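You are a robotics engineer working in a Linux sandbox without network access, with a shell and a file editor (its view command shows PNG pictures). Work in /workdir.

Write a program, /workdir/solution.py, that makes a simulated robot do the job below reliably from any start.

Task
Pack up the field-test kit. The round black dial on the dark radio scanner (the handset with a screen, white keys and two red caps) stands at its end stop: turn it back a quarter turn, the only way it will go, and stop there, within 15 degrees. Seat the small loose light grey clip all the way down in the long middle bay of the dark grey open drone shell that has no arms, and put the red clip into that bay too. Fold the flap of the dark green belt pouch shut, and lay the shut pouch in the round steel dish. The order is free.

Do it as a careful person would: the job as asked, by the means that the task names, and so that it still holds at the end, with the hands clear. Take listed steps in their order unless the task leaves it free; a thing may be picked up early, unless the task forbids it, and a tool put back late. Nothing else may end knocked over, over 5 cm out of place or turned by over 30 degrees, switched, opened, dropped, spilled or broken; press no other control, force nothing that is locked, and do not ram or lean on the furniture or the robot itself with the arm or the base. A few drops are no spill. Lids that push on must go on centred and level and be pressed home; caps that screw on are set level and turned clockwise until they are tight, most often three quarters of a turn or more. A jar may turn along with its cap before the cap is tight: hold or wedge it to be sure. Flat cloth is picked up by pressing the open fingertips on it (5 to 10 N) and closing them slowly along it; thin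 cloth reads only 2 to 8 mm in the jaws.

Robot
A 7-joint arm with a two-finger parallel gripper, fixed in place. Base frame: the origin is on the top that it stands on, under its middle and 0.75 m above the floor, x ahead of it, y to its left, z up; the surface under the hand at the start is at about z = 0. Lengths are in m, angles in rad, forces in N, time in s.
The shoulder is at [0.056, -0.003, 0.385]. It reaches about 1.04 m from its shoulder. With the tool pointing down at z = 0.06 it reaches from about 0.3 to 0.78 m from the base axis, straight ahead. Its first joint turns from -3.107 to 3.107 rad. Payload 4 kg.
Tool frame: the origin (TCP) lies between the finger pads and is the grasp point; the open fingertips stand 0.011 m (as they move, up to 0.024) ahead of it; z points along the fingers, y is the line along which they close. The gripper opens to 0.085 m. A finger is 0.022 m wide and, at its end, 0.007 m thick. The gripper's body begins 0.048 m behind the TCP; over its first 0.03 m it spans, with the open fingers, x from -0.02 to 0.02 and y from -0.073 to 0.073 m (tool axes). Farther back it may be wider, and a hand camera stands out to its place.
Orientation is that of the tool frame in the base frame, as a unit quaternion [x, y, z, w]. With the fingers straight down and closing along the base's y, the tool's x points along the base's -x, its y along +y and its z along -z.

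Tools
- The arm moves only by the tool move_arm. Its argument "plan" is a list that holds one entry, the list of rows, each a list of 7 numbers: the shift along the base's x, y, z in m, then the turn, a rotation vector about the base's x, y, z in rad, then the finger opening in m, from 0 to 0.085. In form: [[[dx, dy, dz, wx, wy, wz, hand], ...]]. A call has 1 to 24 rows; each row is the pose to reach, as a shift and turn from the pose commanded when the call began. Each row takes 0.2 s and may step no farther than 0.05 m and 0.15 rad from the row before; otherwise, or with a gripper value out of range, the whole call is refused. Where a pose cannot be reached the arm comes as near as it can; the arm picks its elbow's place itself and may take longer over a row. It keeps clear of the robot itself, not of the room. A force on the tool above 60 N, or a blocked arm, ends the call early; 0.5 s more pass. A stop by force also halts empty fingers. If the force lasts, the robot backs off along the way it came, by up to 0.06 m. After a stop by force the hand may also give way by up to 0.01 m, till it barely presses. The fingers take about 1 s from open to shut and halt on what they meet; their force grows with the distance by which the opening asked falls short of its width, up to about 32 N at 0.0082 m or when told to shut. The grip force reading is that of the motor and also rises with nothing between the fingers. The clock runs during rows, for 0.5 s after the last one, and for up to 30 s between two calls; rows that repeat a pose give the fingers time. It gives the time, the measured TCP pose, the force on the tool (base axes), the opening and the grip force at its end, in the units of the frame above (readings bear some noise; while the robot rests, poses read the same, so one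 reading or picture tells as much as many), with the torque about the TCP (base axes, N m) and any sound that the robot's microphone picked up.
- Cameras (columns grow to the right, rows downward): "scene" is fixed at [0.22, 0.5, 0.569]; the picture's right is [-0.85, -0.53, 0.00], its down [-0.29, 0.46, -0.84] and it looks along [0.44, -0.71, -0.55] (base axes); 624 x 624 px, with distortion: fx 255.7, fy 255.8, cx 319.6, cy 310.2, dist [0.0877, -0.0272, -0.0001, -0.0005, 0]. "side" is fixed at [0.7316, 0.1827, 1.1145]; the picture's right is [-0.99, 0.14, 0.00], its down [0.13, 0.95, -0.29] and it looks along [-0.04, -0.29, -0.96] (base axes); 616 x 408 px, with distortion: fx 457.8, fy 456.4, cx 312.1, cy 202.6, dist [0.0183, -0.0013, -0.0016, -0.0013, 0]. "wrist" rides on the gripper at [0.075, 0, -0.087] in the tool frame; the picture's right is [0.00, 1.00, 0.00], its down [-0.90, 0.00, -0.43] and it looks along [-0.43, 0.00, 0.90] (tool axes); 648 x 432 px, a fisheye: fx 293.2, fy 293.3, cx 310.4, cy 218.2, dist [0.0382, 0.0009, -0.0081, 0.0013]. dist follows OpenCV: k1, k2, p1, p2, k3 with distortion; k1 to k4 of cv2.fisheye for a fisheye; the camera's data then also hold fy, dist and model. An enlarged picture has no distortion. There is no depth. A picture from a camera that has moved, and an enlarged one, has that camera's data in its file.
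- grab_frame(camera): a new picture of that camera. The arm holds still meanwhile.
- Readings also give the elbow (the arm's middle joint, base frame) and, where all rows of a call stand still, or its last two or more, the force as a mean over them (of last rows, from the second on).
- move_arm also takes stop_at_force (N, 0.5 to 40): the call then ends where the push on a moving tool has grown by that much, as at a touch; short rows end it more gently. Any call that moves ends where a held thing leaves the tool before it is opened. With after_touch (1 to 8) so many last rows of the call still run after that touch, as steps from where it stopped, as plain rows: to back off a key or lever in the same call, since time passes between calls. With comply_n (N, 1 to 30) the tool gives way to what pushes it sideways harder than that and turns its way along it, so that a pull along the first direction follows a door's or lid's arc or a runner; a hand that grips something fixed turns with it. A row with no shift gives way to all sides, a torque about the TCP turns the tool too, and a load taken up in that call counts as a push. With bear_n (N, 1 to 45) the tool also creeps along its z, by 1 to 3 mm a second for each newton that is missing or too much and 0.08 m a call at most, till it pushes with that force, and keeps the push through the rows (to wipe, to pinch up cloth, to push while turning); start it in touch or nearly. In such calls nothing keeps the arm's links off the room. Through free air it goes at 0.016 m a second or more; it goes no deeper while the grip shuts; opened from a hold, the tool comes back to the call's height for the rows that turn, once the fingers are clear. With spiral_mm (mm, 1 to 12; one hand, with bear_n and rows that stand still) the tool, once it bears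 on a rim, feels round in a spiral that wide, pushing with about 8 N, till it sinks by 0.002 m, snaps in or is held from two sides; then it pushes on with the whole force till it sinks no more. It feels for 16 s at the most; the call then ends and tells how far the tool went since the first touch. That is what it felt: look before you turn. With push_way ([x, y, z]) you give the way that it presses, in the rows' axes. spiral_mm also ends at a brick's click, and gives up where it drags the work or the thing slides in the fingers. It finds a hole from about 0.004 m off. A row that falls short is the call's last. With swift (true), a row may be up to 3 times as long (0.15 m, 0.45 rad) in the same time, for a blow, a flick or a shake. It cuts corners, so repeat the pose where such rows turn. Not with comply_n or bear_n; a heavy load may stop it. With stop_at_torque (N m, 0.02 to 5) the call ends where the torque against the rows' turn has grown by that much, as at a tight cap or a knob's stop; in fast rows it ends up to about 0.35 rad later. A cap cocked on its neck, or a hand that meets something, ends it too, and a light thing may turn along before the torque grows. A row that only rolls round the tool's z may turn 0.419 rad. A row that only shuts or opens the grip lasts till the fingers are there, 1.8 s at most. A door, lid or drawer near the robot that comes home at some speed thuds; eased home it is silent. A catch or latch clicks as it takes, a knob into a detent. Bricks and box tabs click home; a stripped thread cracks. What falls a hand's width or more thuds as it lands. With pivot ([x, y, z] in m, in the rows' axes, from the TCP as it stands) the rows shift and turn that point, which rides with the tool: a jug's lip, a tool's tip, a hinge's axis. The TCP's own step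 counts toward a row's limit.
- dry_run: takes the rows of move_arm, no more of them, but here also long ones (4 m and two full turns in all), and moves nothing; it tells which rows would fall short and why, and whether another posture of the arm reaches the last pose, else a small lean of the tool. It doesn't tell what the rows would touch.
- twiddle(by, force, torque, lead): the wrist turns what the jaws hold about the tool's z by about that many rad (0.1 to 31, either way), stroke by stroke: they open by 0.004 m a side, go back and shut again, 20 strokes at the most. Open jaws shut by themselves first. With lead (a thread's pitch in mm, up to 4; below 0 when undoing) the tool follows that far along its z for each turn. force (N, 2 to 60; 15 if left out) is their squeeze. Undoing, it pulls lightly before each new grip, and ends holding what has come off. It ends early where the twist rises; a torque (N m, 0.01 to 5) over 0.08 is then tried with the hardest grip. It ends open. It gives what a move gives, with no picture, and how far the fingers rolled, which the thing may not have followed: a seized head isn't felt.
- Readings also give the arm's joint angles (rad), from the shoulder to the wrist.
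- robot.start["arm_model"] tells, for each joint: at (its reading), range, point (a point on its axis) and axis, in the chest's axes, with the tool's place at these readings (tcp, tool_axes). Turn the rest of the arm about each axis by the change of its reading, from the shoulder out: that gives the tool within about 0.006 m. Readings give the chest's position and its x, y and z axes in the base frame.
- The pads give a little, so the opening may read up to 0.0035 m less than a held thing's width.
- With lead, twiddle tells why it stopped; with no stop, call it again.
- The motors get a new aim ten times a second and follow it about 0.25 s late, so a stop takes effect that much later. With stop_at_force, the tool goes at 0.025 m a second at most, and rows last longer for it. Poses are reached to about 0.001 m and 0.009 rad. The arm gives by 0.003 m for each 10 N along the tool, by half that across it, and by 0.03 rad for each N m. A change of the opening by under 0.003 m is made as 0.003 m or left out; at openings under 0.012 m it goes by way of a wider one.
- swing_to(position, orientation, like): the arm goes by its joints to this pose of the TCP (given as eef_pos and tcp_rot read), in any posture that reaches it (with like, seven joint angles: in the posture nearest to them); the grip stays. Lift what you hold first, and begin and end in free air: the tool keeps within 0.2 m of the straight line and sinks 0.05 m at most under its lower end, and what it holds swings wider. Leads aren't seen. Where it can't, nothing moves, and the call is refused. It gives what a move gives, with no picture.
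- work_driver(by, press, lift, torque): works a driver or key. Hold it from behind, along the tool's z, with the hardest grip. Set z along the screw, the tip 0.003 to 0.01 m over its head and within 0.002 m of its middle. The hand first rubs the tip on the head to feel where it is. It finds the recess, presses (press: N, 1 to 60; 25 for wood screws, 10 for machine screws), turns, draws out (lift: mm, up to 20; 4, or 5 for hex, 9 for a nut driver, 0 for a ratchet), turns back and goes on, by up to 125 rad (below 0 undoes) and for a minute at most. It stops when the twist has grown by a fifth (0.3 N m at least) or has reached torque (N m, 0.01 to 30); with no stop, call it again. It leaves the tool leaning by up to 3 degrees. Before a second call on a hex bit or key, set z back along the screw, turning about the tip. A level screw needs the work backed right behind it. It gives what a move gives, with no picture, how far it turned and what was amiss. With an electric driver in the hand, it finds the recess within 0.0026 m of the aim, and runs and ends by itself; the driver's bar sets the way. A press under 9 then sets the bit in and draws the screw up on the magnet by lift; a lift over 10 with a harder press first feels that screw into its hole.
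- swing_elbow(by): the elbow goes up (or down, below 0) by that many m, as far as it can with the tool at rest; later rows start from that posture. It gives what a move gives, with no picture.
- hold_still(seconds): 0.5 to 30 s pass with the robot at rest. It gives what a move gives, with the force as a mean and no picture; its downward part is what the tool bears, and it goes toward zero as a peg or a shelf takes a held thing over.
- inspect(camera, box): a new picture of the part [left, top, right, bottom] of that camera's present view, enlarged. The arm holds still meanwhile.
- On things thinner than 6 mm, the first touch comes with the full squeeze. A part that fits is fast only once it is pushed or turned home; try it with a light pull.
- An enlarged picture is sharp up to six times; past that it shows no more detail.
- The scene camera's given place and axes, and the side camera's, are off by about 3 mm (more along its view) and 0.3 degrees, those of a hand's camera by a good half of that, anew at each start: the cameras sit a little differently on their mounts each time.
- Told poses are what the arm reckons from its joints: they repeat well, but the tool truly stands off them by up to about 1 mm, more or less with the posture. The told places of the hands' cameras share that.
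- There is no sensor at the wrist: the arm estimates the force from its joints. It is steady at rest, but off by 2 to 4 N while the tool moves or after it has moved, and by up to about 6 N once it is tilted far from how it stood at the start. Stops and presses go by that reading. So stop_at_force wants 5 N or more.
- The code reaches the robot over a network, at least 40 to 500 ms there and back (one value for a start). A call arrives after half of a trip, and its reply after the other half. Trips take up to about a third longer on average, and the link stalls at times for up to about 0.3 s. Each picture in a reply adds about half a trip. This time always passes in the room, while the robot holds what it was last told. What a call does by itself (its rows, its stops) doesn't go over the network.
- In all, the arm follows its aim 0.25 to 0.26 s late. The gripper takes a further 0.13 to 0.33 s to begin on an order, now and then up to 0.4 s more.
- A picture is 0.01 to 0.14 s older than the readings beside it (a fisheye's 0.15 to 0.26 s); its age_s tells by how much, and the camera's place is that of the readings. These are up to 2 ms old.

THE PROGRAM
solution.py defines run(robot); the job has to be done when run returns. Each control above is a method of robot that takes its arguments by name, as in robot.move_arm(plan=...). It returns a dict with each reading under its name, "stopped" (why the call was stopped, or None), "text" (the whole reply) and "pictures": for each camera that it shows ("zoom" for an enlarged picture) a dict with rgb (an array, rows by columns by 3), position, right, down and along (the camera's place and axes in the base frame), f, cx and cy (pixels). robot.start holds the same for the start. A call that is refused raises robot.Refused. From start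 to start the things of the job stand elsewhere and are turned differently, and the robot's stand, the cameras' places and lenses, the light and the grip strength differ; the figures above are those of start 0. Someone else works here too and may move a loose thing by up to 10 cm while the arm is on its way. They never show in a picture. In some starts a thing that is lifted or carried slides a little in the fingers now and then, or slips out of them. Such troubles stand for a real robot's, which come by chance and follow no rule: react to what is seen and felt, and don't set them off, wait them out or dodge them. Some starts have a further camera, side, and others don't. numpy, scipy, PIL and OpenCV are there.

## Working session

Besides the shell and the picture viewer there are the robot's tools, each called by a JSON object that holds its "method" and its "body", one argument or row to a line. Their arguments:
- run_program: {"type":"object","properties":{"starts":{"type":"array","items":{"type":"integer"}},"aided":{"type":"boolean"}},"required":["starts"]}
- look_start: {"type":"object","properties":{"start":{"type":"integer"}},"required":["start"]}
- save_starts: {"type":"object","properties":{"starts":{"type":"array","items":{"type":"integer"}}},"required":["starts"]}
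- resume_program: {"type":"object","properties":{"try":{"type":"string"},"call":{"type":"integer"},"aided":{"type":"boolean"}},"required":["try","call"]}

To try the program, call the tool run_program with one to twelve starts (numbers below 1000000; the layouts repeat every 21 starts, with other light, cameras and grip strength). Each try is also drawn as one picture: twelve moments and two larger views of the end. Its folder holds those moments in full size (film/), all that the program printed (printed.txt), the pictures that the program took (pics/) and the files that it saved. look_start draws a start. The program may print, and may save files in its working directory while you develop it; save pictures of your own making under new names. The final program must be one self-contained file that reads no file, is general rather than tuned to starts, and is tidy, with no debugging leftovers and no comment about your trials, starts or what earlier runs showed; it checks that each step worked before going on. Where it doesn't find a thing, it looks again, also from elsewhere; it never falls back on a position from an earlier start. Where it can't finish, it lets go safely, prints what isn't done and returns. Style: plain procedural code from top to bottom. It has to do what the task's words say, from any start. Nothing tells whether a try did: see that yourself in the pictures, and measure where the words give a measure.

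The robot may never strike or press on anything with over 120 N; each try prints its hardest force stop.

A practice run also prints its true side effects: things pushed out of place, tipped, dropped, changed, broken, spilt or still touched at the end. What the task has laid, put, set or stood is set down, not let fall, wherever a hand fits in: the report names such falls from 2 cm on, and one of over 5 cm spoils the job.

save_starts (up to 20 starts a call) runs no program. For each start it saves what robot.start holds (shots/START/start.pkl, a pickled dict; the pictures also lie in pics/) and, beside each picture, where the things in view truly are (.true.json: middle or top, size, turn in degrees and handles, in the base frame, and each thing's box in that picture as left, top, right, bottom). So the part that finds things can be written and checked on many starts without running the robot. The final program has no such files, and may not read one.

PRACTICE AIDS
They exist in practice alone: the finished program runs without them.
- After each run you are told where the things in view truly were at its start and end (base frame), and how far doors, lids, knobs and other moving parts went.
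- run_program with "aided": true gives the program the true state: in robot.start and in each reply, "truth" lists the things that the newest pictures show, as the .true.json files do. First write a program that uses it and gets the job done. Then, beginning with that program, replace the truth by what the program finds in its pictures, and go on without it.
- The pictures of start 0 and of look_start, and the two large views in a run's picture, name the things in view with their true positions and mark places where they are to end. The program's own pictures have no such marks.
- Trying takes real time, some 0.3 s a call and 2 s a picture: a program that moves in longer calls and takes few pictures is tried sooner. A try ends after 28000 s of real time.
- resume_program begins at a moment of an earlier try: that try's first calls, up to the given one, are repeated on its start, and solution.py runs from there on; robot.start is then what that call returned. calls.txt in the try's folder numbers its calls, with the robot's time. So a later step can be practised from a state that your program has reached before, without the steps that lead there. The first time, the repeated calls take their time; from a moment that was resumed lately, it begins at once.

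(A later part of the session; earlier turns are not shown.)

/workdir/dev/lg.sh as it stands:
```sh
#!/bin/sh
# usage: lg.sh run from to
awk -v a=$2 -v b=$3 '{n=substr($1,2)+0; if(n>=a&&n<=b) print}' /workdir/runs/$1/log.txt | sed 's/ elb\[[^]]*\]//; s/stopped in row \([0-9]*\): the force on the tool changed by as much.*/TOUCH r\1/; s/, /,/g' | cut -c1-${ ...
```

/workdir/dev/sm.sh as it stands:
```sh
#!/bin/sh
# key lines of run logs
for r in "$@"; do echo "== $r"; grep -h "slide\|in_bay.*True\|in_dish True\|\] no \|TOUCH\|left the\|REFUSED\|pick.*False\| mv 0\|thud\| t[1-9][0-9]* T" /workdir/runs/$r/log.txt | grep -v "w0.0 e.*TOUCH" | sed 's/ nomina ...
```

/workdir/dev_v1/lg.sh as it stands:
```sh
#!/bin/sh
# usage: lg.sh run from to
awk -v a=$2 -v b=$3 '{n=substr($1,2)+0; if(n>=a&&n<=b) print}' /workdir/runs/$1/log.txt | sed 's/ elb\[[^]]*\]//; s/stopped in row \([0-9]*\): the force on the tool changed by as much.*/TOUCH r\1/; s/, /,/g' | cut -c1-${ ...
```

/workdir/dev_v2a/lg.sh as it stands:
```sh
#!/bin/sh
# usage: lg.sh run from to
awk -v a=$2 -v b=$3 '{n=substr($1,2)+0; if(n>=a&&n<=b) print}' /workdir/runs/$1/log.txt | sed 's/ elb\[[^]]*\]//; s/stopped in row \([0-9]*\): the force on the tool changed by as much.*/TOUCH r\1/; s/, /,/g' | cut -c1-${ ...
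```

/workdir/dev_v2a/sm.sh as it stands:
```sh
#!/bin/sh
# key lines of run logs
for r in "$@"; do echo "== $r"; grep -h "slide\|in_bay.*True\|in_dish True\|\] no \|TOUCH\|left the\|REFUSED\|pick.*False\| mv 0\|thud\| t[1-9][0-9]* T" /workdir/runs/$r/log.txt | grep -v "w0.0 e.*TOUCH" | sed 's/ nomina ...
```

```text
truly, at the start (base frame, m): scanner tuning dial middle [0.797, -0.235, 0.034], turned to 180.0 degrees (shut 0.0, open 180.0); grey printed clip middle [0.478, 0.037, 0.01], turned -67.0 degrees; spare shell bay top [0.597, -0.063, 0.002], turned -131.0 degrees; red printed clip middle [0.457, 0.085, 0.011], turned -69.0 degrees; pouch flap middle [0.472, -0.218, 0.019], turned to -0.0 degrees (shut 93.0, open 0.0); nylon belt pouch middle [0.535, -0.176, 0.016], turned -146.0 degrees; steel parts dish middle [1.026, -0.084, 0.021], turned 49.0 degrees; lid middle [0.443, -0.379, 0.099], turned 155.0 degrees; pocket notebook middle [0.409, -0.399, 0.072], turned -178.0 degrees; flux bottle middle [0.443, -0.379, 0.052], turned 155.0 degrees; desktop computer middle [0.187, -0.473, 0.341], turned -178.0 degrees; escape key middle [0.395, -0.303, 0.01], slid to -0.0 (shut 0.0, open 0.001); backtick key middle [0.395, -0.282, 0.009], slid to -0.0 (shut 0.0, open 0.001); f one key middle [0.364, -0.304, 0.01], slid to -0.0 (shut 0.0, open 0.001); one key middle [0.376, -0.283, 0.009], slid to -0.0 (shut 0.0, open 0.001); tab key middle [0.389, -0.264, 0.008], slid to -0.0 (shut 0.0, open 0.001)
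truly, at the end (base frame, m): scanner tuning dial middle [0.796, -0.234, 0.034], turned to 91.7 degrees (shut 0.0, open 180.0); grey printed clip middle [0.575, -0.088, 0.012], turned 3.0 degrees; spare shell bay top [0.597, -0.063, 0.002], turned -131.0 degrees; red printed clip middle [0.59, -0.069, 0.013], turned -152.0 degrees; pouch flap middle [0.995, -0.083, 0.041], turned to 93.0 degrees (shut 93.0, open 0.0); nylon belt pouch middle [1.027, -0.086, 0.03], turned 175.0 degrees; steel parts dish middle [1.026, -0.084, 0.021], turned 49.0 degrees; scanner sweep button middle [0.774, -0.209, 0.029], slid to -0.0 (shut 0.0, open 0.001); radio scanner middle [0.757, -0.239, 0.013], turned -133.0 degrees; felt marker middle [0.713, -0.197, 0.006], turned -34.0 degrees; dust cap middle [0.791, -0.186, 0.017], turned -133.0 degrees; dust cap middle [0.804, -0.198, 0.017], turned -133.0 degrees; aerial plug middle [0.719, -0.31, 0.01], turned -133.0 degrees; washer bag middle [0.68, -0.279, 0.001], turned 180.0 degrees; handwritten note middle [0.648, -0.217, 0.001], its own corners [[0.744, -0.155, 0.001], [0.647, -0.103, 0.0], [0.553, -0.279, 0.002], [0.65, -0.331, 0.001]], 100% lying open; printer spares bag middle [0.719, -0.101, 0.012], turned -64.0 degrees
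truly, parts that move: scanner tuning dial turns from 0 (shut) to 180 (open) degrees: 180 at the start, 91.7 to 180 on the way, 91.7 at the end; pouch flap turns from 93 (shut) to 0 (open) degrees: -0 at the start, -0 to 93 on the way, 93 at the end; escape key slides from 0 (shut) to 1 (open) mm: -0 at the start, -0 to -0 on the way, -0 at the end; backtick key slides from 0 (shut) to 1 (open) mm: -0 at the start, -0 to -0 on the way, -0 at the end; f one key slides from 0 (shut) to 1 (open) mm: -0 at the start, -0 to -0 on the way, -0 at the end; one key slides from 0 (shut) to 1 (open) mm: -0 at the start, -0 to -0 on the way, -0 at the end; tab key slides from 0 (shut) to 1 (open) mm: -0 at the start, -0 to -0 on the way, -0 at the end; left control key slides from 0 (shut) to 1 (open) mm: -0 at the start, -0 to -0 on the way, -0 at the end
All done.

start 2: the program ran to its end; ended at 375 s after 241 calls; force stops 0; side effects: none; picture: runs/020_start2/film.png
truly, at the start (base frame, m): scanner tuning dial middle [0.847, -0.235, 0.034], turned to 180.0 degrees (shut 0.0, open 180.0); grey printed clip middle [0.539, -0.069, 0.01], turned 24.0 degrees; spare shell bay top [0.647, -0.063, 0.002], turned -131.0 degrees; red printed clip middle [0.524, -0.001, 0.011], turned 108.0 degrees; pouch flap middle [0.522, -0.218, 0.019], turned to -0.0 degrees (shut 93.0, open 0.0); nylon belt pouch middle [0.585, -0.176, 0.016], turned -146.0 degrees; steel parts dish middle [1.013, 0.057, 0.021], turned -53.0 degrees; lid middle [0.493, -0.379, 0.099], turned 155.0 degrees; pocket notebook middle [0.459, -0.399, 0.072], turned -178.0 degrees; desktop computer middle [0.237, -0.473, 0.341], turned -178.0 degrees; flux bottle middle [0.493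, -0.379, 0.052], turned 155.0 degrees; escape key middle [0.445, -0.303, 0.01], slid to -0.0 (shut 0.0, open 0.001); backtick key middle [0.445, -0.282, 0.009], slid to -0.0 (shut 0.0, open 0.001); f one key middle [0.414, -0.304, 0.01], slid to -0.0 (shut 0.0, open 0.001); one key middle [0.426, -0.283, 0.009], slid to -0.0 (shut 0.0, open 0.001); f two key middle [0.396, -0.305, 0.01], slid to -0.0 (shut 0.0, open 0.001)
truly, at the end (base frame, m): scanner tuning dial middle [0.847, -0.233, 0.034], turned to 91.8 degrees (shut 0.0, open 180.0); grey printed clip middle [0.629, -0.084, 0.012], turned 9.0 degrees; spare shell bay top [0.647, -0.063, 0.002], turned -131.0 degrees; red printed clip middle [0.65, -0.058, 0.013], turned -165.0 degrees; pouch flap middle [0.981, 0.055, 0.041], turned to 93.0 degrees (shut 93.0, open 0.0); nylon belt pouch middle [1.013, 0.057, 0.03], turned -177.0 degrees; steel parts dish middle [1.013, 0.057, 0.021], turned -53.0 degrees; radio scanner middle [0.807, -0.238, 0.013], turned -134.0 degrees; felt marker middle [0.763, -0.197, 0.006], turned -43.0 degrees; dust cap middle [0.841, -0.185, 0.017], turned -134.0 degrees; dust cap middle [0.854, -0.198, 0.017], turned -134.0 degrees; aerial plug middle [0.768, -0.308, 0.01], turned -134.0 degrees; washer bag middle [0.73, -0.279, 0.001], turned 180.0 degrees; handwritten note middle [0.698, -0.217, 0.001], its own corners [[0.794, -0.155, 0.001], [0.697, -0.103, 0.0], [0.602, -0.279, 0.002], [0.699, -0.331, 0.002]], 100% lying open; printer spares bag middle [0.769, -0.101, 0.012], turned -64.0 degrees; jumper wire bag middle [0.653, -0.167, 0.001], turned 180.0 degrees
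truly, parts that move: scanner tuning dial turns from 0 (shut) to 180 (open) degrees: 180 at the start, 91.8 to 180 on the way, 91.8 at the end; pouch flap turns from 93 (shut) to 0 (open) degrees: -0 at the start, -0 to 93 on the way, 93 at the end; escape key slides from 0 (shut) to 1 (open) mm: -0 at the start, -0 to -0 on the way, -0 at the end; backtick key slides from 0 (shut) to 1 (open) mm: -0 at the start, -0 to -0 on the way, -0 at the end; f one key slides from 0 (shut) to 1 (open) mm: -0 at the start, -0 to -0 on the way, -0 at the end; one key slides from 0 (shut) to 1 (open) mm: -0 at the start, -0 to -0 on the way, -0 at the end; f two key slides from 0 (shut) to 1 (open) mm: -0 at the start, -0 to -0 on the way, -0 at the end; left control key slides from 0 (shut) to 1 (open) mm: -0 at the start, -0 to -0 on the way, -0 at the end
All done.

start 4: the program ran to its end; ended at 416 s after 259 calls; force stops 0; side effects: none; picture: runs/020_start4/film.png
truly, at the start (base frame, m): scanner tuning dial middle [0.847, -0.235, 0.034], turned to 180.0 degrees (shut 0.0, open 180.0); grey printed clip middle [0.542, 0.113, 0.01], turned -110.0 degrees; spare shell bay top [0.647, -0.063, 0.002], turned -131.0 degrees; red printed clip middle [0.53, -0.022, 0.011], turned 96.0 degrees; pouch flap middle [0.522, -0.218, 0.019], turned to -0.0 degrees (shut 93.0, open 0.0); nylon belt pouch middle [0.585, -0.176, 0.016], turned -146.0 degrees; steel parts dish middle [0.994, -0.161, 0.021], turned -129.0 degrees; vented cover middle [0.321, -0.019, 0.046], turned 180.0 degrees; drone frame middle [0.337, -0.015, 0.03], turned 180.0 degrees; plastic spatula middle [0.672, 0.072, 0.011], turned 1.0 degrees
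truly, at the end (base frame, m): scanner tuning dial middle [0.847, -0.234, 0.034], turned to 93.6 degrees (shut 0.0, open 180.0); grey printed clip middle [0.624, -0.087, 0.012], turned 0.0 degrees; spare shell bay top [0.647, -0.063, 0.002], turned -131.0 degrees; red printed clip middle [0.64, -0.07, 0.013], turned -149.0 degrees; pouch flap middle [0.964, -0.157, 0.041], turned to 93.0 degrees (shut 93.0, open 0.0); nylon belt pouch middle [0.996, -0.163, 0.03], turned 170.0 degrees; steel parts dish middle [0.994, -0.161, 0.021], turned -129.0 degrees; radio scanner middle [0.81, -0.249, 0.013], turned -118.0 degrees; dust cap middle [0.829, -0.189, 0.017], turned -118.0 degrees; dust cap middle [0.845, -0.197, 0.017], turned -118.0 degrees; felt marker middle [0.763, -0.197, 0.006], turned -44.0 degrees; aerial plug middle [0.792, -0.327, 0.01], turned -118.0 degrees; washer bag middle [0.73, -0.279, 0.001], turned 180.0 degrees; handwritten note middle [0.698, -0.217, 0.001], its own corners [[0.794, -0.155, 0.001], [0.697, -0.103, 0.0], [0.602, -0.279, 0.002], [0.699, -0.331, 0.002]], 100% lying open; green mounting plate middle [0.654, -0.292, 0.001], turned 180.0 degrees; printer spares bag middle [0.769, -0.101, 0.012], turned -64.0 degrees
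truly, parts that move: scanner tuning dial turns from 0 (shut) to 180 (open) degrees: 180 at the start, 93.6 to 180 on the way, 93.6 at the end; pouch flap turns from 93 (shut) to 0 (open) degrees: -0 at the start, -0 to 93 on the way, 93 at the end; left control key slides from 0 (shut) to 1 (open) mm: -0 at the start, -0 to -0 on the way, -0 at the end; left shift key slides from 0 (shut) to 1 (open) mm: -0 at the start, -0 to -0 on the way, -0 at the end; caps lock key slides from 0 (shut) to 1 (open) mm: -0 at the start, -0 to -0 on the way, -0 at the end; tab key slides from 0 (shut) to 1 (open) mm: -0 at the start, -0 to -0 on the way, -0 at the end; backtick key slides from 0 (shut) to 1 (open) mm: -0 at the start, -0 to -0 on the way, -0 at the end; pipe key slides from 0 (shut) to 1 (open) mm: -0 at the start, -0 to -0 on the way, -0 at the end
All done.

start 6: the program ran to its end; ended at 366 s after 241 calls; force stops 0; side effects: none; picture: runs/020_start6/film.png
truly, at the start (base frame, m): scanner tuning dial middle [0.897, -0.234, 0.034], turned to 180.0 degrees (shut 0.0, open 180.0); grey printed clip middle [0.562, 0.104, 0.01], turned 148.0 degrees; spare shell bay top [0.697, -0.063, 0.002], turned -131.0 degrees; red printed clip middle [0.573, -0.026, 0.011], turned 78.0 degrees; pouch flap middle [0.572, -0.218, 0.019], turned to -0.0 degrees (shut 93.0, open 0.0); nylon belt pouch middle [0.636, -0.176, 0.016], turned -146.0 degrees; steel parts dish middle [1.005, -0.009, 0.021], turned 101.0 degrees; desktop computer middle [0.288, -0.473, 0.341], turned -178.0 degrees; computer power button middle [0.221, -0.435, 0.147], slid to -0.0 (shut 0.0, open 0.002); earbud case lid middle [0.26, -0.405, 0.066], turned to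 -0.0 degrees (shut 0.0, open 110.0); monitor riser middle [0.287, -0.453, 0.069], turned -178.0 degrees; earbud case middle [0.238, -0.405, 0.066], turned -178.0 degrees; gift card middle [0.148, -0.419, 0.072], turned -85.0 degrees; flight controller box middle [0.159, -0.438, 0.064], turned -178.0 degrees; rainbow paint tube middle [0.133, -0.379, 0.063], turned 170.0 degrees; f eleven key middle [0.265, -0.312, 0.01], slid to -0.0 (shut 0.0, open 0.001)
truly, at the end (base frame, m): scanner tuning dial middle [0.897, -0.233, 0.034], turned to 91.8 degrees (shut 0.0, open 180.0); grey printed clip middle [0.677, -0.084, 0.012], turned 7.0 degrees; spare shell bay top [0.697, -0.062, 0.002], turned -131.0 degrees; red printed clip middle [0.691, -0.065, 0.013], turned -162.0 degrees; pouch flap middle [0.974, -0.009, 0.041], turned to 93.0 degrees (shut 93.0, open 0.0); nylon belt pouch middle [1.006, -0.009, 0.03], turned 179.0 degrees; steel parts dish middle [1.005, -0.009, 0.021], turned 101.0 degrees; scanner sweep button middle [0.875, -0.208, 0.029], slid to -0.0 (shut 0.0, open 0.001); scanner level up button middle [0.876, -0.195, 0.029], slid to -0.0 (shut 0.0, open 0.001); radio scanner middle [0.857, -0.238, 0.013], turned -134.0 degrees; felt marker middle [0.813, -0.197, 0.006], turned -77.0 degrees; dust cap middle [0.892, -0.185, 0.017], turned -134.0 degrees; dust cap middle [0.905, -0.198, 0.017], turned -134.0 degrees; aerial plug middle [0.819, -0.309, 0.01], turned -134.0 degrees; washer bag middle [0.78, -0.278, 0.001], turned 180.0 degrees; handwritten note middle [0.748, -0.216, 0.001], its own corners [[0.844, -0.155, 0.001], [0.747, -0.102, 0.0], [0.652, -0.278, 0.002], [0.748, -0.33, 0.002]], 100% lying open
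truly, parts that move: scanner tuning dial turns from 0 (shut) to 180 (open) degrees: 180 at the start, 91.8 to 180 on the way, 91.8 at the end; pouch flap turns from 93 (shut) to 0 (open) degrees: -0 at the start, -0 to 93 on the way, 93 at the end; computer power button slides from 0 (shut) to 2 (open) mm: -0 at the start, -0 to -0 on the way, -0 at the end; earbud case lid turns from 0 (shut) to 110 (open) degrees: -0 at the start, -0 to -0 on the way, -0 at the end; f eleven key slides from 0 (shut) to 1 (open) mm: -0 at the start, -0 to -0 on the way, -0 at the end; left control key slides from 0 (shut) to 1 (open) mm: -0 at the start, -0 to -0 on the way, -0 at the end; left shift key slides from 0 (shut) to 1 (open) mm: -0 at the start, -0 to -0 on the way, -0 at the end; caps lock key slides from 0 (shut) to 1 (open) mm: -0 at the start, -0 to -0 on the way, -0 at the end
All done.

start 12: the program ran to its end; ended at 375 s after 241 calls; force stops 0; side effects: none; picture: runs/020_start12/film.png
truly, at the start (base frame, m): scanner tuning dial middle [0.847, -0.234, 0.034], turned to 180.0 degrees (shut 0.0, open 180.0); grey printed clip middle [0.539, 0.025, 0.01], turned -86.0 degrees; spare shell bay top [0.647, -0.063, 0.002], turned -131.0 degrees; red printed clip middle [0.544, 0.1, 0.011], turned -39.0 degrees; pouch flap middle [0.522, -0.218, 0.019], turned to -0.0 degrees (shut 93.0, open 0.0); nylon belt pouch middle [0.586, -0.176, 0.016], turned -146.0 degrees; steel parts dish middle [1.006, 0.06, 0.021], turned 71.0 degrees; vented cover middle [0.321, -0.019, 0.046], turned 180.0 degrees; plastic spatula middle [0.672, 0.072, 0.011], turned 1.0 degrees; drone frame middle [0.337, -0.015, 0.03], turned 180.0 degrees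; printed socket block middle [0.665, -0.048, 0.017], turned 180.0 degrees; spare drone shell middle [0.64, -0.071, 0.016], turned 180.0 degrees; small screwdriver middle [0.676, -0.015, 0.005], turned 167.0 degrees; left control key middle [0.437, -0.21, 0.005], slid to -0.0 (shut 0.0, open 0.001)
truly, at the end (base frame, m): scanner tuning dial middle [0.848, -0.233, 0.034], turned to 91.6 degrees (shut 0.0, open 180.0); grey printed clip middle [0.627, -0.085, 0.012], turned 6.0 degrees; spare shell bay top [0.647, -0.063, 0.002], turned -131.0 degrees; red printed clip middle [0.644, -0.068, 0.013], turned -166.0 degrees; pouch flap middle [0.976, 0.058, 0.041], turned to 93.0 degrees (shut 93.0, open 0.0); nylon belt pouch middle [1.008, 0.06, 0.03], turned -176.0 degrees; steel parts dish middle [1.006, 0.06, 0.021], turned 71.0 degrees; scanner sweep button middle [0.826, -0.207, 0.029], slid to -0.0 (shut 0.0, open 0.001); scanner level up button middle [0.827, -0.195, 0.029], slid to -0.0 (shut 0.0, open 0.001); radio scanner middle [0.808, -0.238, 0.013], turned -134.0 degrees; felt marker middle [0.763, -0.197, 0.006], turned -34.0 degrees; dust cap middle [0.843, -0.185, 0.017], turned -134.0 degrees; dust cap middle [0.856, -0.197, 0.017], turned -134.0 degrees; aerial plug middle [0.77, -0.308, 0.01], turned -134.0 degrees; washer bag middle [0.73, -0.278, 0.001], turned 180.0 degrees; handwritten note middle [0.698, -0.217, 0.001], its own corners [[0.794, -0.155, 0.001], [0.697, -0.103, 0.0], [0.603, -0.279, 0.002], [0.7, -0.331, 0.001]], 100% lying open
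truly, parts that move: scanner tuning dial turns from 0 (shut) to 180 (open) degrees: 180 at the start, 91.5 to 180 on the way, 91.6 at the end; pouch flap turns from 93 (shut) to 0 (open) degrees: -0 at the start, -0 to 93 on the way, 93 at the end; left control key slides from 0 (shut) to 1 (open) mm: -0 at the start, -0 to -0 on the way, -0 at the end; left shift key slides from 0 (shut) to 1 (open) mm: -0 at the start, -0 to -0 on the way, -0 at the end; caps lock key slides from 0 (shut) to 1 (open) mm: -0 at the start, -0 to -0 on the way, -0 at the end; tab key slides from 0 (shut) to 1 (open) mm: -0 at the start, -0 to -0 on the way, -0 at the end; backtick key slides from 0 (shut) to 1 (open) mm: -0 at the start, -0 to -0 on the way, -0 at the end; pipe key slides from 0 (shut) to 1 (open) mm: -0 at the start, -0 to -0 on the way, -0 at the end
All done.

start 14: the program ran to its end; ended at 455 s after 242 calls; force stops 0; side effects: none; picture: runs/020_start14/film.png
truly, at the start (base frame, m): scanner tuning dial middle [0.847, -0.235, 0.034], turned to 180.0 degrees (shut 0.0, open 180.0); grey printed clip middle [0.494, -0.145, 0.01], turned 133.0 degrees; spare shell bay top [0.647, -0.063, 0.002], turned -131.0 degrees; red printed clip middle [0.547, -0.072, 0.011], turned 2.0 degrees; pouch flap middle [0.522, -0.218, 0.019], turned to -0.0 degrees (shut 93.0, open 0.0); nylon belt pouch middle [0.585, -0.176, 0.016], turned -146.0 degrees; steel parts dish middle [0.998, 0.037, 0.021], turned -66.0 degrees; plastic spatula middle [0.672, 0.072, 0.011], turned 1.0 degrees; printed socket block middle [0.665, -0.048, 0.017], turned 180.0 degrees; spare drone shell middle [0.64, -0.072, 0.016], turned 180.0 degrees; small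 screwdriver middle [0.676, -0.016, 0.005], turned 167.0 degrees; vented cover middle [0.321, -0.019, 0.046], turned 180.0 degrees; drone frame middle [0.337, -0.015, 0.03], turned 180.0 degrees; jumper wire bag middle [0.653, -0.167, 0.001], turned 180.0 degrees; printer spares bag middle [0.769, -0.101, 0.012], turned -64.0 degrees; left control key middle [0.437, -0.21, 0.005], slid to -0.0 (shut 0.0, open 0.001)
truly, at the end (base frame, m): scanner tuning dial middle [0.847, -0.233, 0.034], turned to 91.6 degrees (shut 0.0, open 180.0); grey printed clip middle [0.627, -0.084, 0.012], turned 6.0 degrees; spare shell bay top [0.647, -0.063, 0.002], turned -131.0 degrees; red printed clip middle [0.645, -0.058, 0.013], turned -149.0 degrees; pouch flap middle [0.968, 0.035, 0.041], turned to 93.0 degrees (shut 93.0, open 0.0); nylon belt pouch middle [1.0, 0.037, 0.03], turned -178.0 degrees; steel parts dish middle [0.998, 0.037, 0.021], turned -66.0 degrees; scanner sweep button middle [0.825, -0.208, 0.029], slid to -0.0 (shut 0.0, open 0.001); radio scanner middle [0.807, -0.238, 0.013], turned -134.0 degrees; felt marker middle [0.763, -0.197, 0.006], turned -32.0 degrees; dust cap middle [0.842, -0.185, 0.017], turned -134.0 degrees; dust cap middle [0.855, -0.198, 0.017], turned -134.0 degrees; aerial plug middle [0.768, -0.308, 0.01], turned -134.0 degrees; washer bag middle [0.73, -0.279, 0.001], turned 180.0 degrees; handwritten note middle [0.698, -0.217, 0.001], its own corners [[0.794, -0.155, 0.001], [0.697, -0.103, 0.0], [0.603, -0.28, 0.002], [0.7, -0.331, 0.001]], 100% lying open; printer spares bag middle [0.769, -0.101, 0.012], turned -64.0 degrees
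truly, parts that move: scanner tuning dial turns from 0 (shut) to 180 (open) degrees: 180 at the start, 91.6 to 180 on the way, 91.6 at the end; pouch flap turns from 93 (shut) to 0 (open) degrees: -0 at the start, -0 to 93 on the way, 93 at the end; left control key slides from 0 (shut) to 1 (open) mm: -0 at the start, -0 to -0 on the way, -0 at the end; left shift key slides from 0 (shut) to 1 (open) mm: -0 at the start, -0 to -0 on the way, -0 at the end; caps lock key slides from 0 (shut) to 1 (open) mm: -0 at the start, -0 to -0 on the way, -0 at the end; tab key slides from 0 (shut) to 1 (open) mm: -0 at the start, -0 to -0 on the way, -0 at the end; backtick key slides from 0 (shut) to 1 (open) mm: -0 at the start, -0 to -0 on the way, -0 at the end; pipe key slides from 0 (shut) to 1 (open) mm: -0 at the start, -0 to -0 on the way, -0 at the end
All done.

start 17: the program ran to its end; ended at 423 s after 241 calls; force stops 0; side effects: none; picture: runs/020_start17/film.png
truly, at the start (base frame, m): scanner tuning dial middle [0.797, -0.234, 0.034], turned to 180.0 degrees (shut 0.0, open 180.0); grey printed clip middle [0.454, 0.075, 0.01], turned 54.0 degrees; spare shell bay top [0.597, -0.063, 0.002], turned -131.0 degrees; red printed clip middle [0.487, -0.079, 0.011], turned -66.0 degrees; pouch flap middle [0.472, -0.218, 0.019], turned to -0.0 degrees (shut 93.0, open 0.0); nylon belt pouch middle [0.536, -0.176, 0.016], turned -146.0 degrees; steel parts dish middle [0.969, -0.184, 0.021], turned -145.0 degrees; lid middle [0.443, -0.378, 0.099], turned 155.0 degrees; pocket notebook middle [0.409, -0.399, 0.072], turned -178.0 degrees; flux bottle middle [0.443, -0.378, 0.052], turned 155.0 degrees; shim bag middle [0.565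, -0.243, 0.001], turned -180.0 degrees; left shift key middle [0.39, -0.228, 0.006], slid to -0.0 (shut 0.0, open 0.001); backtick key middle [0.395, -0.282, 0.009], slid to -0.0 (shut 0.0, open 0.001); tab key middle [0.389, -0.264, 0.008], slid to -0.0 (shut 0.0, open 0.001); caps lock key middle [0.386, -0.246, 0.007], slid to -0.0 (shut 0.0, open 0.001); left control key middle [0.387, -0.21, 0.005], slid to -0.0 (shut 0.0, open 0.001)
truly, at the end (base frame, m): scanner tuning dial middle [0.798, -0.233, 0.034], turned to 91.6 degrees (shut 0.0, open 180.0); grey printed clip middle [0.577, -0.086, 0.012], turned 10.0 degrees; spare shell bay top [0.597, -0.062, 0.002], turned -130.0 degrees; red printed clip middle [0.594, -0.068, 0.013], turned -172.0 degrees; pouch flap middle [0.939, -0.178, 0.041], turned to 93.0 degrees (shut 93.0, open 0.0); nylon belt pouch middle [0.97, -0.184, 0.03], turned 169.0 degrees; steel parts dish middle [0.969, -0.184, 0.021], turned -145.0 degrees; scanner sweep button middle [0.775, -0.207, 0.029], slid to -0.0 (shut 0.0, open 0.001); radio scanner middle [0.758, -0.238, 0.013], turned -133.0 degrees; felt marker middle [0.713, -0.197, 0.006], turned -32.0 degrees; dust cap middle [0.792, -0.185, 0.017], turned -133.0 degrees; dust cap middle [0.805, -0.197, 0.017], turned -133.0 degrees; aerial plug middle [0.72, -0.309, 0.01], turned -133.0 degrees; washer bag middle [0.68, -0.278, 0.001], turned 180.0 degrees; handwritten note middle [0.648, -0.217, 0.001], its own corners [[0.744, -0.155, 0.001], [0.647, -0.103, 0.0], [0.553, -0.279, 0.002], [0.65, -0.331, 0.001]], 100% lying open; printer spares bag middle [0.719, -0.1, 0.012], turned -64.0 degrees
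truly, parts that move: scanner tuning dial turns from 0 (shut) to 180 (open) degrees: 180 at the start, 91.6 to 180 on the way, 91.6 at the end; pouch flap turns from 93 (shut) to 0 (open) degrees: -0 at the start, -0 to 93 on the way, 93 at the end; left shift key slides from 0 (shut) to 1 (open) mm: -0 at the start, -0 to -0 on the way, -0 at the end; backtick key slides from 0 (shut) to 1 (open) mm: -0 at the start, -0 to -0 on the way, -0 at the end; tab key slides from 0 (shut) to 1 (open) mm: -0 at the start, -0 to -0 on the way, -0 at the end; caps lock key slides from 0 (shut) to 1 (open) mm: -0 at the start, -0 to -0 on the way, -0 at the end; left control key slides from 0 (shut) to 1 (open) mm: -0 at the start, -0 to -0 on the way, -0 at the end; pipe key slides from 0 (shut) to 1 (open) mm: -0 at the start, -0 to -0 on the way, -0 at the end
All done.

start 18: the program ran to its end; ended at 382 s after 242 calls; force stops 0; side effects: none; picture: runs/020_start18/film.png
truly, at the start (base frame, m): scanner tuning dial middle [0.797, -0.235, 0.034], turned to 180.0 degrees (shut 0.0, open 180.0); grey printed clip middle [0.494, 0.044, 0.01], turned -167.0 degrees; spare shell bay top [0.597, -0.063, 0.002], turned -131.0 degrees; red printed clip middle [0.466, -0.01, 0.011], turned -50.0 degrees; pouch flap middle [0.472, -0.218, 0.019], turned to -0.0 degrees (shut 93.0, open 0.0); nylon belt pouch middle [0.535, -0.176, 0.016], turned -146.0 degrees; steel parts dish middle [0.948, 0.034, 0.021], turned 112.0 degrees; lid middle [0.443, -0.379, 0.099], turned 155.0 degrees; shim bag middle [0.565, -0.244, 0.001], turned 180.0 degrees; jumper wire bag middle [0.603, -0.167, 0.001], turned 180.0 degrees; spare drone shell middle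 [0.59, -0.072, 0.016], turned 180.0 degrees; left control key middle [0.387, -0.21, 0.005], slid to -0.0 (shut 0.0, open 0.001); left shift key middle [0.39, -0.228, 0.006], slid to -0.0 (shut 0.0, open 0.001); caps lock key middle [0.386, -0.246, 0.007], slid to -0.0 (shut 0.0, open 0.001); tab key middle [0.389, -0.264, 0.008], slid to -0.0 (shut 0.0, open 0.001); backtick key middle [0.395, -0.282, 0.009], slid to -0.0 (shut 0.0, open 0.001)
truly, at the end (base frame, m): scanner tuning dial middle [0.797, -0.235, 0.034], turned to 91.3 degrees (shut 0.0, open 180.0); grey printed clip middle [0.574, -0.089, 0.012], turned -9.0 degrees; spare shell bay top [0.597, -0.063, 0.002], turned -131.0 degrees; red printed clip middle [0.595, -0.069, 0.013], turned -153.0 degrees; pouch flap middle [0.917, 0.031, 0.041], turned to 93.0 degrees (shut 93.0, open 0.0); nylon belt pouch middle [0.949, 0.032, 0.03], turned -178.0 degrees; steel parts dish middle [0.948, 0.034, 0.021], turned 112.0 degrees; radio scanner middle [0.758, -0.239, 0.013], turned -135.0 degrees; felt marker middle [0.713, -0.197, 0.006], turned -32.0 degrees; dust cap middle [0.793, -0.186, 0.017], turned -135.0 degrees; dust cap middle [0.806, -0.199, 0.017], turned -135.0 degrees; aerial plug middle [0.719, -0.309, 0.01], turned -135.0 degrees; washer bag middle [0.68, -0.279, 0.001], turned 180.0 degrees; handwritten note middle [0.648, -0.217, 0.001], its own corners [[0.744, -0.155, 0.001], [0.647, -0.103, 0.0], [0.553, -0.28, 0.002], [0.65, -0.331, 0.001]], 100% lying open; printer spares bag middle [0.719, -0.101, 0.012], turned -64.0 degrees; jumper wire bag middle [0.603, -0.167, 0.001], turned -180.0 degrees
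truly, parts that move: scanner tuning dial turns from 0 (shut) to 180 (open) degrees: 180 at the start, 91.3 to 180 on the way, 91.3 at the end; pouch flap turns from 93 (shut) to 0 (open) degrees: -0 at the start, -0 to 93 on the way, 93 at the end; left control key slides from 0 (shut) to 1 (open) mm: -0 at the start, -0 to -0 on the way, -0 at the end; left shift key slides from 0 (shut) to 1 (open) mm: -0 at the start, -0 to -0 on the way, -0 at the end; caps lock key slides from 0 (shut) to 1 (open) mm: -0 at the start, -0 to -0 on the way, -0 at the end; tab key slides from 0 (shut) to 1 (open) mm: -0 at the start, -0 to -0 on the way, -0 at the end; backtick key slides from 0 (shut) to 1 (open) mm: -0 at the start, -0 to -0 on the way, -0 at the end; pipe key slides from 0 (shut) to 1 (open) mm: -0 at the start, -0 to -0 on the way, -0 at the end
All done.

start 19: the program ran to its end; ended at 380 s after 242 calls; force stops 0; side effects: none; picture: runs/020_start19/film.png
truly, at the start (base frame, m): scanner tuning dial middle [0.847, -0.235, 0.034], turned to 180.0 degrees (shut 0.0, open 180.0); grey printed clip middle [0.497, 0.049, 0.01], turned -172.0 degrees; spare shell bay top [0.647, -0.063, 0.002], turned -131.0 degrees; red printed clip middle [0.534, -0.085, 0.011], turned 170.0 degrees; pouch flap middle [0.522, -0.218, 0.019], turned to -0.0 degrees (shut 93.0, open 0.0); nylon belt pouch middle [0.585, -0.176, 0.016], turned -146.0 degrees; steel parts dish middle [0.992, 0.056, 0.021], turned 106.0 degrees; desktop computer middle [0.237, -0.473, 0.341], turned -178.0 degrees; computer power button middle [0.171, -0.435, 0.147], slid to -0.0 (shut 0.0, open 0.002); monitor riser middle [0.237, -0.453, 0.069], turned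 -178.0 degrees; earbud case lid middle [0.21, -0.405, 0.066], turned to -0.0 degrees (shut 0.0, open 110.0); lid middle [0.493, -0.379, 0.099], turned 155.0 degrees; pocket notebook middle [0.459, -0.399, 0.072], turned -178.0 degrees; earbud case middle [0.188, -0.406, 0.066], turned -178.0 degrees; f six key middle [0.314, -0.308, 0.01], slid to -0.0 (shut 0.0, open 0.001); f five key middle [0.333, -0.307, 0.01], slid to -0.0 (shut 0.0, open 0.001)
truly, at the end (base frame, m): scanner tuning dial middle [0.846, -0.235, 0.034], turned to 92.1 degrees (shut 0.0, open 180.0); grey printed clip middle [0.626, -0.088, 0.012], turned 3.0 degrees; spare shell bay top [0.647, -0.063, 0.002], turned -131.0 degrees; red printed clip middle [0.641, -0.069, 0.013], turned -156.0 degrees; pouch flap middle [0.96, 0.054, 0.041], turned to 93.0 degrees (shut 93.0, open 0.0); nylon belt pouch middle [0.992, 0.056, 0.03], turned -176.0 degrees; steel parts dish middle [0.992, 0.056, 0.021], turned 106.0 degrees; scanner sweep button middle [0.825, -0.209, 0.029], slid to -0.0 (shut 0.0, open 0.001); radio scanner middle [0.807, -0.239, 0.013], turned -134.0 degrees; felt marker middle [0.763, -0.197, 0.006], turned -44.0 degrees; dust cap middle [0.842, -0.187, 0.017], turned -134.0 degrees; dust cap middle [0.854, -0.199, 0.017], turned -134.0 degrees; aerial plug middle [0.768, -0.31, 0.01], turned -134.0 degrees; washer bag middle [0.73, -0.279, 0.001], turned 180.0 degrees; handwritten note middle [0.698, -0.217, 0.001], its own corners [[0.794, -0.155, 0.001], [0.697, -0.103, 0.0], [0.602, -0.279, 0.002], [0.699, -0.331, 0.002]], 100% lying open; printer spares bag middle [0.769, -0.101, 0.012], turned -64.0 degrees
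truly, parts that move: scanner tuning dial turns from 0 (shut) to 180 (open) degrees: 180 at the start, 92.1 to 180 on the way, 92.1 at the end; pouch flap turns from 93 (shut) to 0 (open) degrees: -0 at the start, -0 to 93 on the way, 93 at the end; computer power button slides from 0 (shut) to 2 (open) mm: -0 at the start, -0 to -0 on the way, -0 at the end; earbud case lid turns from 0 (shut) to 110 (open) degrees: -0 at the start, -0 to -0 on the way, -0 at the end; f six key slides from 0 (shut) to 1 (open) mm: -0 at the start, -0 to -0 on the way, -0 at the end; f five key slides from 0 (shut) to 1 (open) mm: -0 at the start, -0 to -0 on the way, -0 at the end; left control key slides from 0 (shut) to 1 (open) mm: -0 at the start, -0 to -0 on the way, -0 at the end; left shift key slides from 0 (shut) to 1 (open) mm: -0 at the start, -0 to -0 on the way, -0 at the end
All done.
```

```bash
cd /workdir; cp solution.py dev/solution_020.py; grep -n "scanner\|dial" runs/020_start4/log.txt | cut -c1-150; dev/sm.sh 020_start4
```

```text
6:[17 48] OK scanner s0 0.75 [808.1,-237.7,0.0] y-137 t0  
130:[170 296] OK scanner s0 0.83 [807.0,-237.3,0.0] y-137 t0 T[807.0,-238.0,13.0] y-136.0 t0  
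131:[172 297] OK dial s0 0.96 [845.9,-234.7,0.0] y-6 t0 T[847.0,-235.0,34.0] y t 180.0 
132:[172 297] come dial room 78.4
135:[176 303] OK dial s0 0.94 [845.8,-234.4,0.0] y-6 t0 T[847.0,-235.0,34.0] y t 180.0 
146:[188 324] OK scanner s0 0.83 [807.1,-237.9,0.0] y-135 t0 T[807.0,-238.0,13.0] y-135.0 t0  
147:[190 326] OK dial s0 0.96 [846.0,-233.9,0.0] y40 t0 T[847.0,-234.0,34.0] y t 135.7 
148:[190 326] come dial room 77.8
151:[194 332] OK dial s0 0.95 [846.1,-233.8,0.0] y40 t0 T[847.0,-234.0,34.0] y t 135.7 
162:[206 353] OK scanner s0 0.84 [809.6,-246.9,0.0] y-122 t0 T[809.0,-247.0,13.0] y-121.0 t0  
163:[208 354] OK dial s0 0.97 [846.6,-234.2,0.0] y86 t0 T[847.0,-234.0,34.0] y t 103.3 
164:[208 354] come dial room 77.3
167:[212 359] OK dial s0 0.92 [846.4,-233.9,0.0] y86 t0 T[847.0,-234.0,34.0] y t 103.3 
178:[224 379] OK scanner s0 0.83 [810.4,-248.5,0.0] y-119 t0 T[810.0,-249.0,13.0] y-118.0 t0  
179:[226 381] OK dial s0 0.96 [846.6,-233.8,0.0] y99 t0 T[847.0,-234.0,34.0] y t 93.6 
200:[256 412] OK scanner s0 0.82 [810.1,-248.5,0.0] y-119 t0 T[810.0,-249.0,13.0] y-118.0 t0  
201:[258 414] OK dial s0 0.96 [846.3,-233.8,0.0] y99 t0 T[847.0,-234.0,34.0] y t 93.6 
== 020_start4
[76 159] slide pouch [0.9] true [1.0,-0.4,0.1] T[996.0,-163.0,78.0] y170.0 t0 
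[91 183] in_dish True [2.8,-0.6,29.5]
[114 214] slide grey clip [0.7] true [2.3,-1.1,-0.1] T[629.0,-79.0,58.0] y3.0 t27 
[129 240] in_bay grey clip True [33.0,-1.3,12.2]
[138 250] in_bay grey clip True [33.0,-1.2,12.2]
[152 272] slide red clip [0.9] true [4.2,0.1,0.6] T[646.0,-62.0,57.0] y-160.0 t3 
[167 292] in_bay red clip True [14.2,-0.4,13.4]
[235 390] in_dish True [2.8,-0.7,29.5]
[244 400] in_bay grey clip True [37.4,-1.0,12.2]
[253 409] in_bay red clip True [13.9,-0.6,13.3]
```

View /workdir/runs/020_start4/film.png

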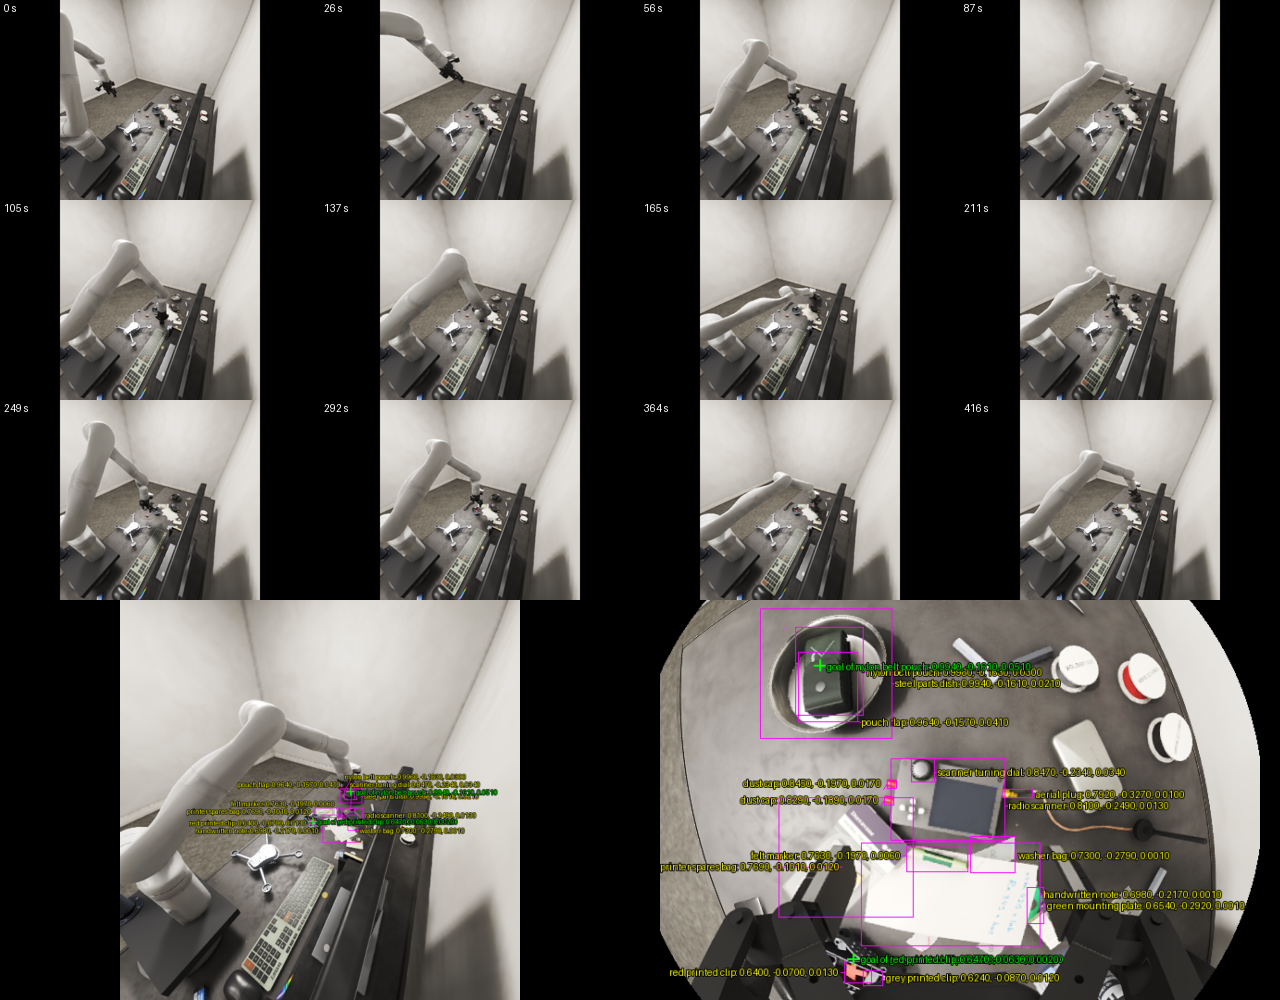

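```bash
cd /workdir; dev/lg.sh 020_start4 172 224 170; for r in runs/020* runs/019*; do echo $r $(grep -A1 "fingers 16" $r/log.txt | grep " mv" | sed 's/.* F //') $(grep "OK scanner" $r/log.txt | sed 's/.*T\[[^]]*\] y//; s/ t0.*//' | grep -v scanner| tr '\n' ' '); done
```

```text
[172 297] OK dial s0 0.96 [845.9,-234.7,0.0] y-6 t0 T[847.0,-235.0,34.0] y t 180.0 
[172 297] come dial room 78.4
[173 300]  swing [841.2,-230.8,149.4] [-0.2,1.2,0.0,0.7,0.3,0.9,-0.6] 
[174 302]  mv 1 [842.2,-231.4,111.5] J[-0.2,1.3,0.0,0.7,0.3,0.8,-0.6] w85.3 e [0.3,-0.0,0.4] F [-1.5,0.2,0.2] 
[176 303] OK dial s0 0.94 [845.8,-234.4,0.0] y-6 t0 T[847.0,-235.0,34.0] y t 180.0 
[177 305]  fingers 32 31.7 0.0 [-1.4,0.0,0.2]
[178 306]  mv 1 [841.9,-231.7,83.9] J[-0.2,1.3,0.0,0.7,0.3,0.8,-0.6] w31.7 e [0.2,-0.6,-0.2] F [-1.3,0.2,-0.3] 
[179 308]  mv 1 [841.9,-230.9,56.3] J[-0.2,1.4,0.0,0.7,0.3,0.7,-0.6] w31.7 e [0.2,0.2,0.2] F [-2.2,0.2,0.5] 
[180 310]  fingers 16 21.6 30.6 [-2.4,0.4,0.7]
[181 315]  mv 1 [840.7,-234.6,56.2] J[-0.5,1.4,-0.5,0.7,0.3,0.7,0.4] w21.6 e [0.1,0.4,0.1] F [-2.5,-0.8,1.5] 
[182 316]  fingers 32 31.7 0.1 [-1.7,-1.0,0.4]
[183 318]  mv 1 [840.6,-234.7,91.9] J[-0.5,1.3,-0.5,0.7,0.3,0.8,0.4] w31.7 e [0.0,0.3,-0.2] F [-1.9,-2.1,-1.2] 
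[184 319]  mv 1 [840.6,-234.2,150.2] J[-0.5,1.3,-0.5,0.7,0.3,0.9,0.4] w31.7 e [0.0,0.8,0.2] F [-3.1,-0.9,-0.3] 
[185 321]  fingers 85 85.3 0.1 [-2.7,-1.2,-0.3]
[186 323]  swing [777.8,-227.9,150.2] [-0.3,1.0,-0.0,1.1,0.0,0.6,0.0] 
[188 324] OK scanner s0 0.83 [807.1,-237.9,0.0] y-135 t0 T[807.0,-238.0,13.0] y-135.0 t0  
[190 326] OK dial s0 0.96 [846.0,-233.9,0.0] y40 t0 T[847.0,-234.0,34.0] y t 135.7 
[190 326] come dial room 77.8
[191 329]  swing [842.0,-230.6,149.3] [-0.2,1.2,0.0,0.7,0.2,0.8,-0.6] 
[192 330]  mv 1 [842.2,-230.2,110.6] J[-0.2,1.3,0.1,0.7,0.2,0.8,-0.6] w85.3 e [0.3,0.4,-0.5] F [-2.8,0.7,-0.7] 
[194 332] OK dial s0 0.95 [846.1,-233.8,0.0] y40 t0 T[847.0,-234.0,34.0] y t 135.7 
[195 334]  fingers 32 32.5 0.0 [-2.8,0.7,-0.7]
[196 335]  mv 1 [842.1,-230.5,83.7] J[-0.2,1.3,0.1,0.7,0.2,0.7,-0.6] w32.5 e [0.1,0.0,-0.4] F [-1.7,-0.2,-0.5] 
[197 337]  mv 1 [842.1,-230.2,55.9] J[-0.2,1.4,0.1,0.7,0.2,0.7,-0.6] w32.5 e [0.1,0.3,-0.2] F [-1.9,1.3,0.4] 
[198 339]  fingers 16 22.1 33.9 [-1.8,1.3,0.7]
[199 343]  mv 1 [841.1,-234.5,55.8] J[-0.5,1.4,-0.5,0.7,0.3,0.7,0.4] w22.1 e [0.2,-0.1,-0.3] F [-3.1,-1.8,-0.3] 
[200 344]  fingers 32 32.0 0.1 [-2.4,-2.3,0.2]
[201 346]  mv 1 [840.9,-234.2,92.9] J[-0.5,1.3,-0.5,0.7,0.3,0.8,0.4] w32.0 e [0.0,0.2,0.8] F [-2.8,-1.3,-0.3] 
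[202 348]  mv 1 [840.6,-233.8,149.5] J[-0.5,1.3,-0.5,0.7,0.3,0.8,0.4] w32.0 e [-0.3,0.6,-0.5] F [-1.5,-2.1,0.1] 
[203 349]  fingers 85 85.3 0.1 [-1.5,-1.9,0.4]
[204 352]  swing [778.2,-228.4,149.7] [-0.3,1.0,-0.0,1.1,0.0,0.6,0.0] 
[206 353] OK scanner s0 0.84 [809.6,-246.9,0.0] y-122 t0 T[809.0,-247.0,13.0] y-121.0 t0  
[208 354] OK dial s0 0.97 [846.6,-234.2,0.0] y86 t0 T[847.0,-234.0,34.0] y t 103.3 
[208 354] come dial room 77.3
[209 356]  swing [841.6,-232.7,149.8] [-0.3,1.2,0.0,0.8,0.1,0.7,-0.2] 
[210 358]  mv 1 [841.9,-231.8,111.4] J[-0.3,1.2,0.0,0.8,0.1,0.7,-0.2] w85.3 e [0.1,0.3,0.3] F [-1.7,-0.2,0.1] 
[212 359] OK dial s0 0.92 [846.4,-233.9,0.0] y86 t0 T[847.0,-234.0,34.0] y t 103.3 
[213 361]  fingers 32 31.7 0.1 [-1.5,-1.2,-0.1]
[214 362]  mv 1 [842.0,-232.0,84.4] J[-0.3,1.3,0.0,0.8,0.1,0.6,-0.2] w31.7 e [0.4,-0.1,0.3] F [-1.7,-0.1,-0.2] 
[215 364]  mv 1 [841.3,-231.9,56.1] J[-0.3,1.3,0.0,0.8,0.1,0.6,-0.2] w31.7 e [-0.3,-0.0,-0.0] F [-2.1,-0.4,-0.3] 
[216 366]  fingers 16 22.1 30.2 [-1.5,0.2,-0.1]
[217 370]  mv 1 [840.9,-232.6,56.5] J[-0.4,1.3,-0.1,0.8,0.1,0.6,0.1] w22.1 e [-0.3,0.4,0.4] F [-2.4,-1.0,0.5] 
[218 371]  fingers 32 32.0 0.1 [-2.5,-1.1,0.3]
[219 373]  mv 1 [841.0,-233.2,92.1] J[-0.4,1.3,-0.1,0.8,0.1,0.6,0.1] w32.0 e [-0.2,-0.2,-0.0] F [-4.1,-0.2,-0.4] 
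[220 375]  mv 1 [841.2,-232.6,149.0] J[-0.4,1.2,-0.1,0.8,0.1,0.7,0.1] w32.0 e [-0.0,0.4,-1.0] F [-2.2,-0.7,0.1] 
[221 376]  fingers 85 85.3 0.1 [-1.6,-1.1,0.2]
[222 378]  swing [780.9,-237.2,150.9] [-0.3,1.0,-0.0,1.1,0.0,0.6,-0.0] 
[224 379] OK scanner s0 0.83 [810.4,-248.5,0.0] y-119 t0 T[810.0,-249.0,13.0] y-118.0 t0  
runs/020_start0 [-0.7,0.5,1.6] [-0.6,1.7,-0.3] -136.0 -135.0 -133.0 -133.0
runs/020_start1 [0.0,-2.3,-0.2] [-0.8,1.2,2.0] -136.0 -135.0 -133.0 -133.0
runs/020_start11 [0.3,-0.5,1.1] [-0.3,-0.1,-1.2] -136.0 -134.0 -132.0 -132.0
runs/020_start12 [-2.4,1.5,-1.6] [-0.5,1.2,-3.0] -136.0 -135.0 -134.0 -134.0
runs/020_start13 [-0.2,0.0,2.1] [1.2,0.6,1.0] 179.0 180.0 -179.0 -179.0
runs/020_start14 [-0.8,0.0,0.3] [0.2,0.0,-0.3] -136.0 -136.0 -134.0 -134.0
runs/020_start17 [1.9,0.3,-0.1] [0.2,0.5,0.8] -136.0 -135.0 -133.0 -133.0
runs/020_start18 [-0.5,0.6,0.8] [1.9,2.7,-0.2] -136.0 -136.0 -135.0 -135.0
runs/020_start19 [2.5,-0.4,-1.7] [-0.6,1.0,-0.4] -136.0 -135.0 -134.0 -134.0
runs/020_start2 [0.2,1.9,0.6] [0.4,0.7,1.3] -136.0 -135.0 -134.0 -134.0
runs/020_start4 [-2.5,-0.8,1.5] [-3.1,-1.8,-0.3] [-2.4,-1.0,0.5] -136.0 -135.0 -121.0 -118.0 -118.0
runs/020_start6 [-3.3,-0.1,-0.7] [-1.2,0.9,0.5] -136.0 -135.0 -134.0 -134.0
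runs/019_start11 [-1.7,0.0,0.7] [0.5,-1.3,-0.8] -136.0 -134.0 -131.0 -131.0
runs/019_start13 [0.2,1.6,2.6] [0.6,0.1,2.7] 179.0 180.0 -179.0 -179.0
runs/019_start15 [0.1,-1.7,0.5] [-0.2,0.0,1.0] -136.0 -136.0 -135.0 -135.0
runs/019_start20 [0.9,0.5,-2.7] [-0.3,-1.9,-3.4] 179.0 180.0 -175.0 -175.0
runs/019_start7 [-1.5,0.3,2.1] [0.2,1.3,2.2] -136.0 -135.0 -134.0 -134.0
runs/019_start8 [-0.5,0.4,0.3] [-1.0,2.2,1.4] -136.0 -136.0 -135.0 -135.0
runs/019_start9 [-1.4,0.2,0.4] [0.8,-2.0,0.6] -136.0 -137.0 -136.0 -136.0
```

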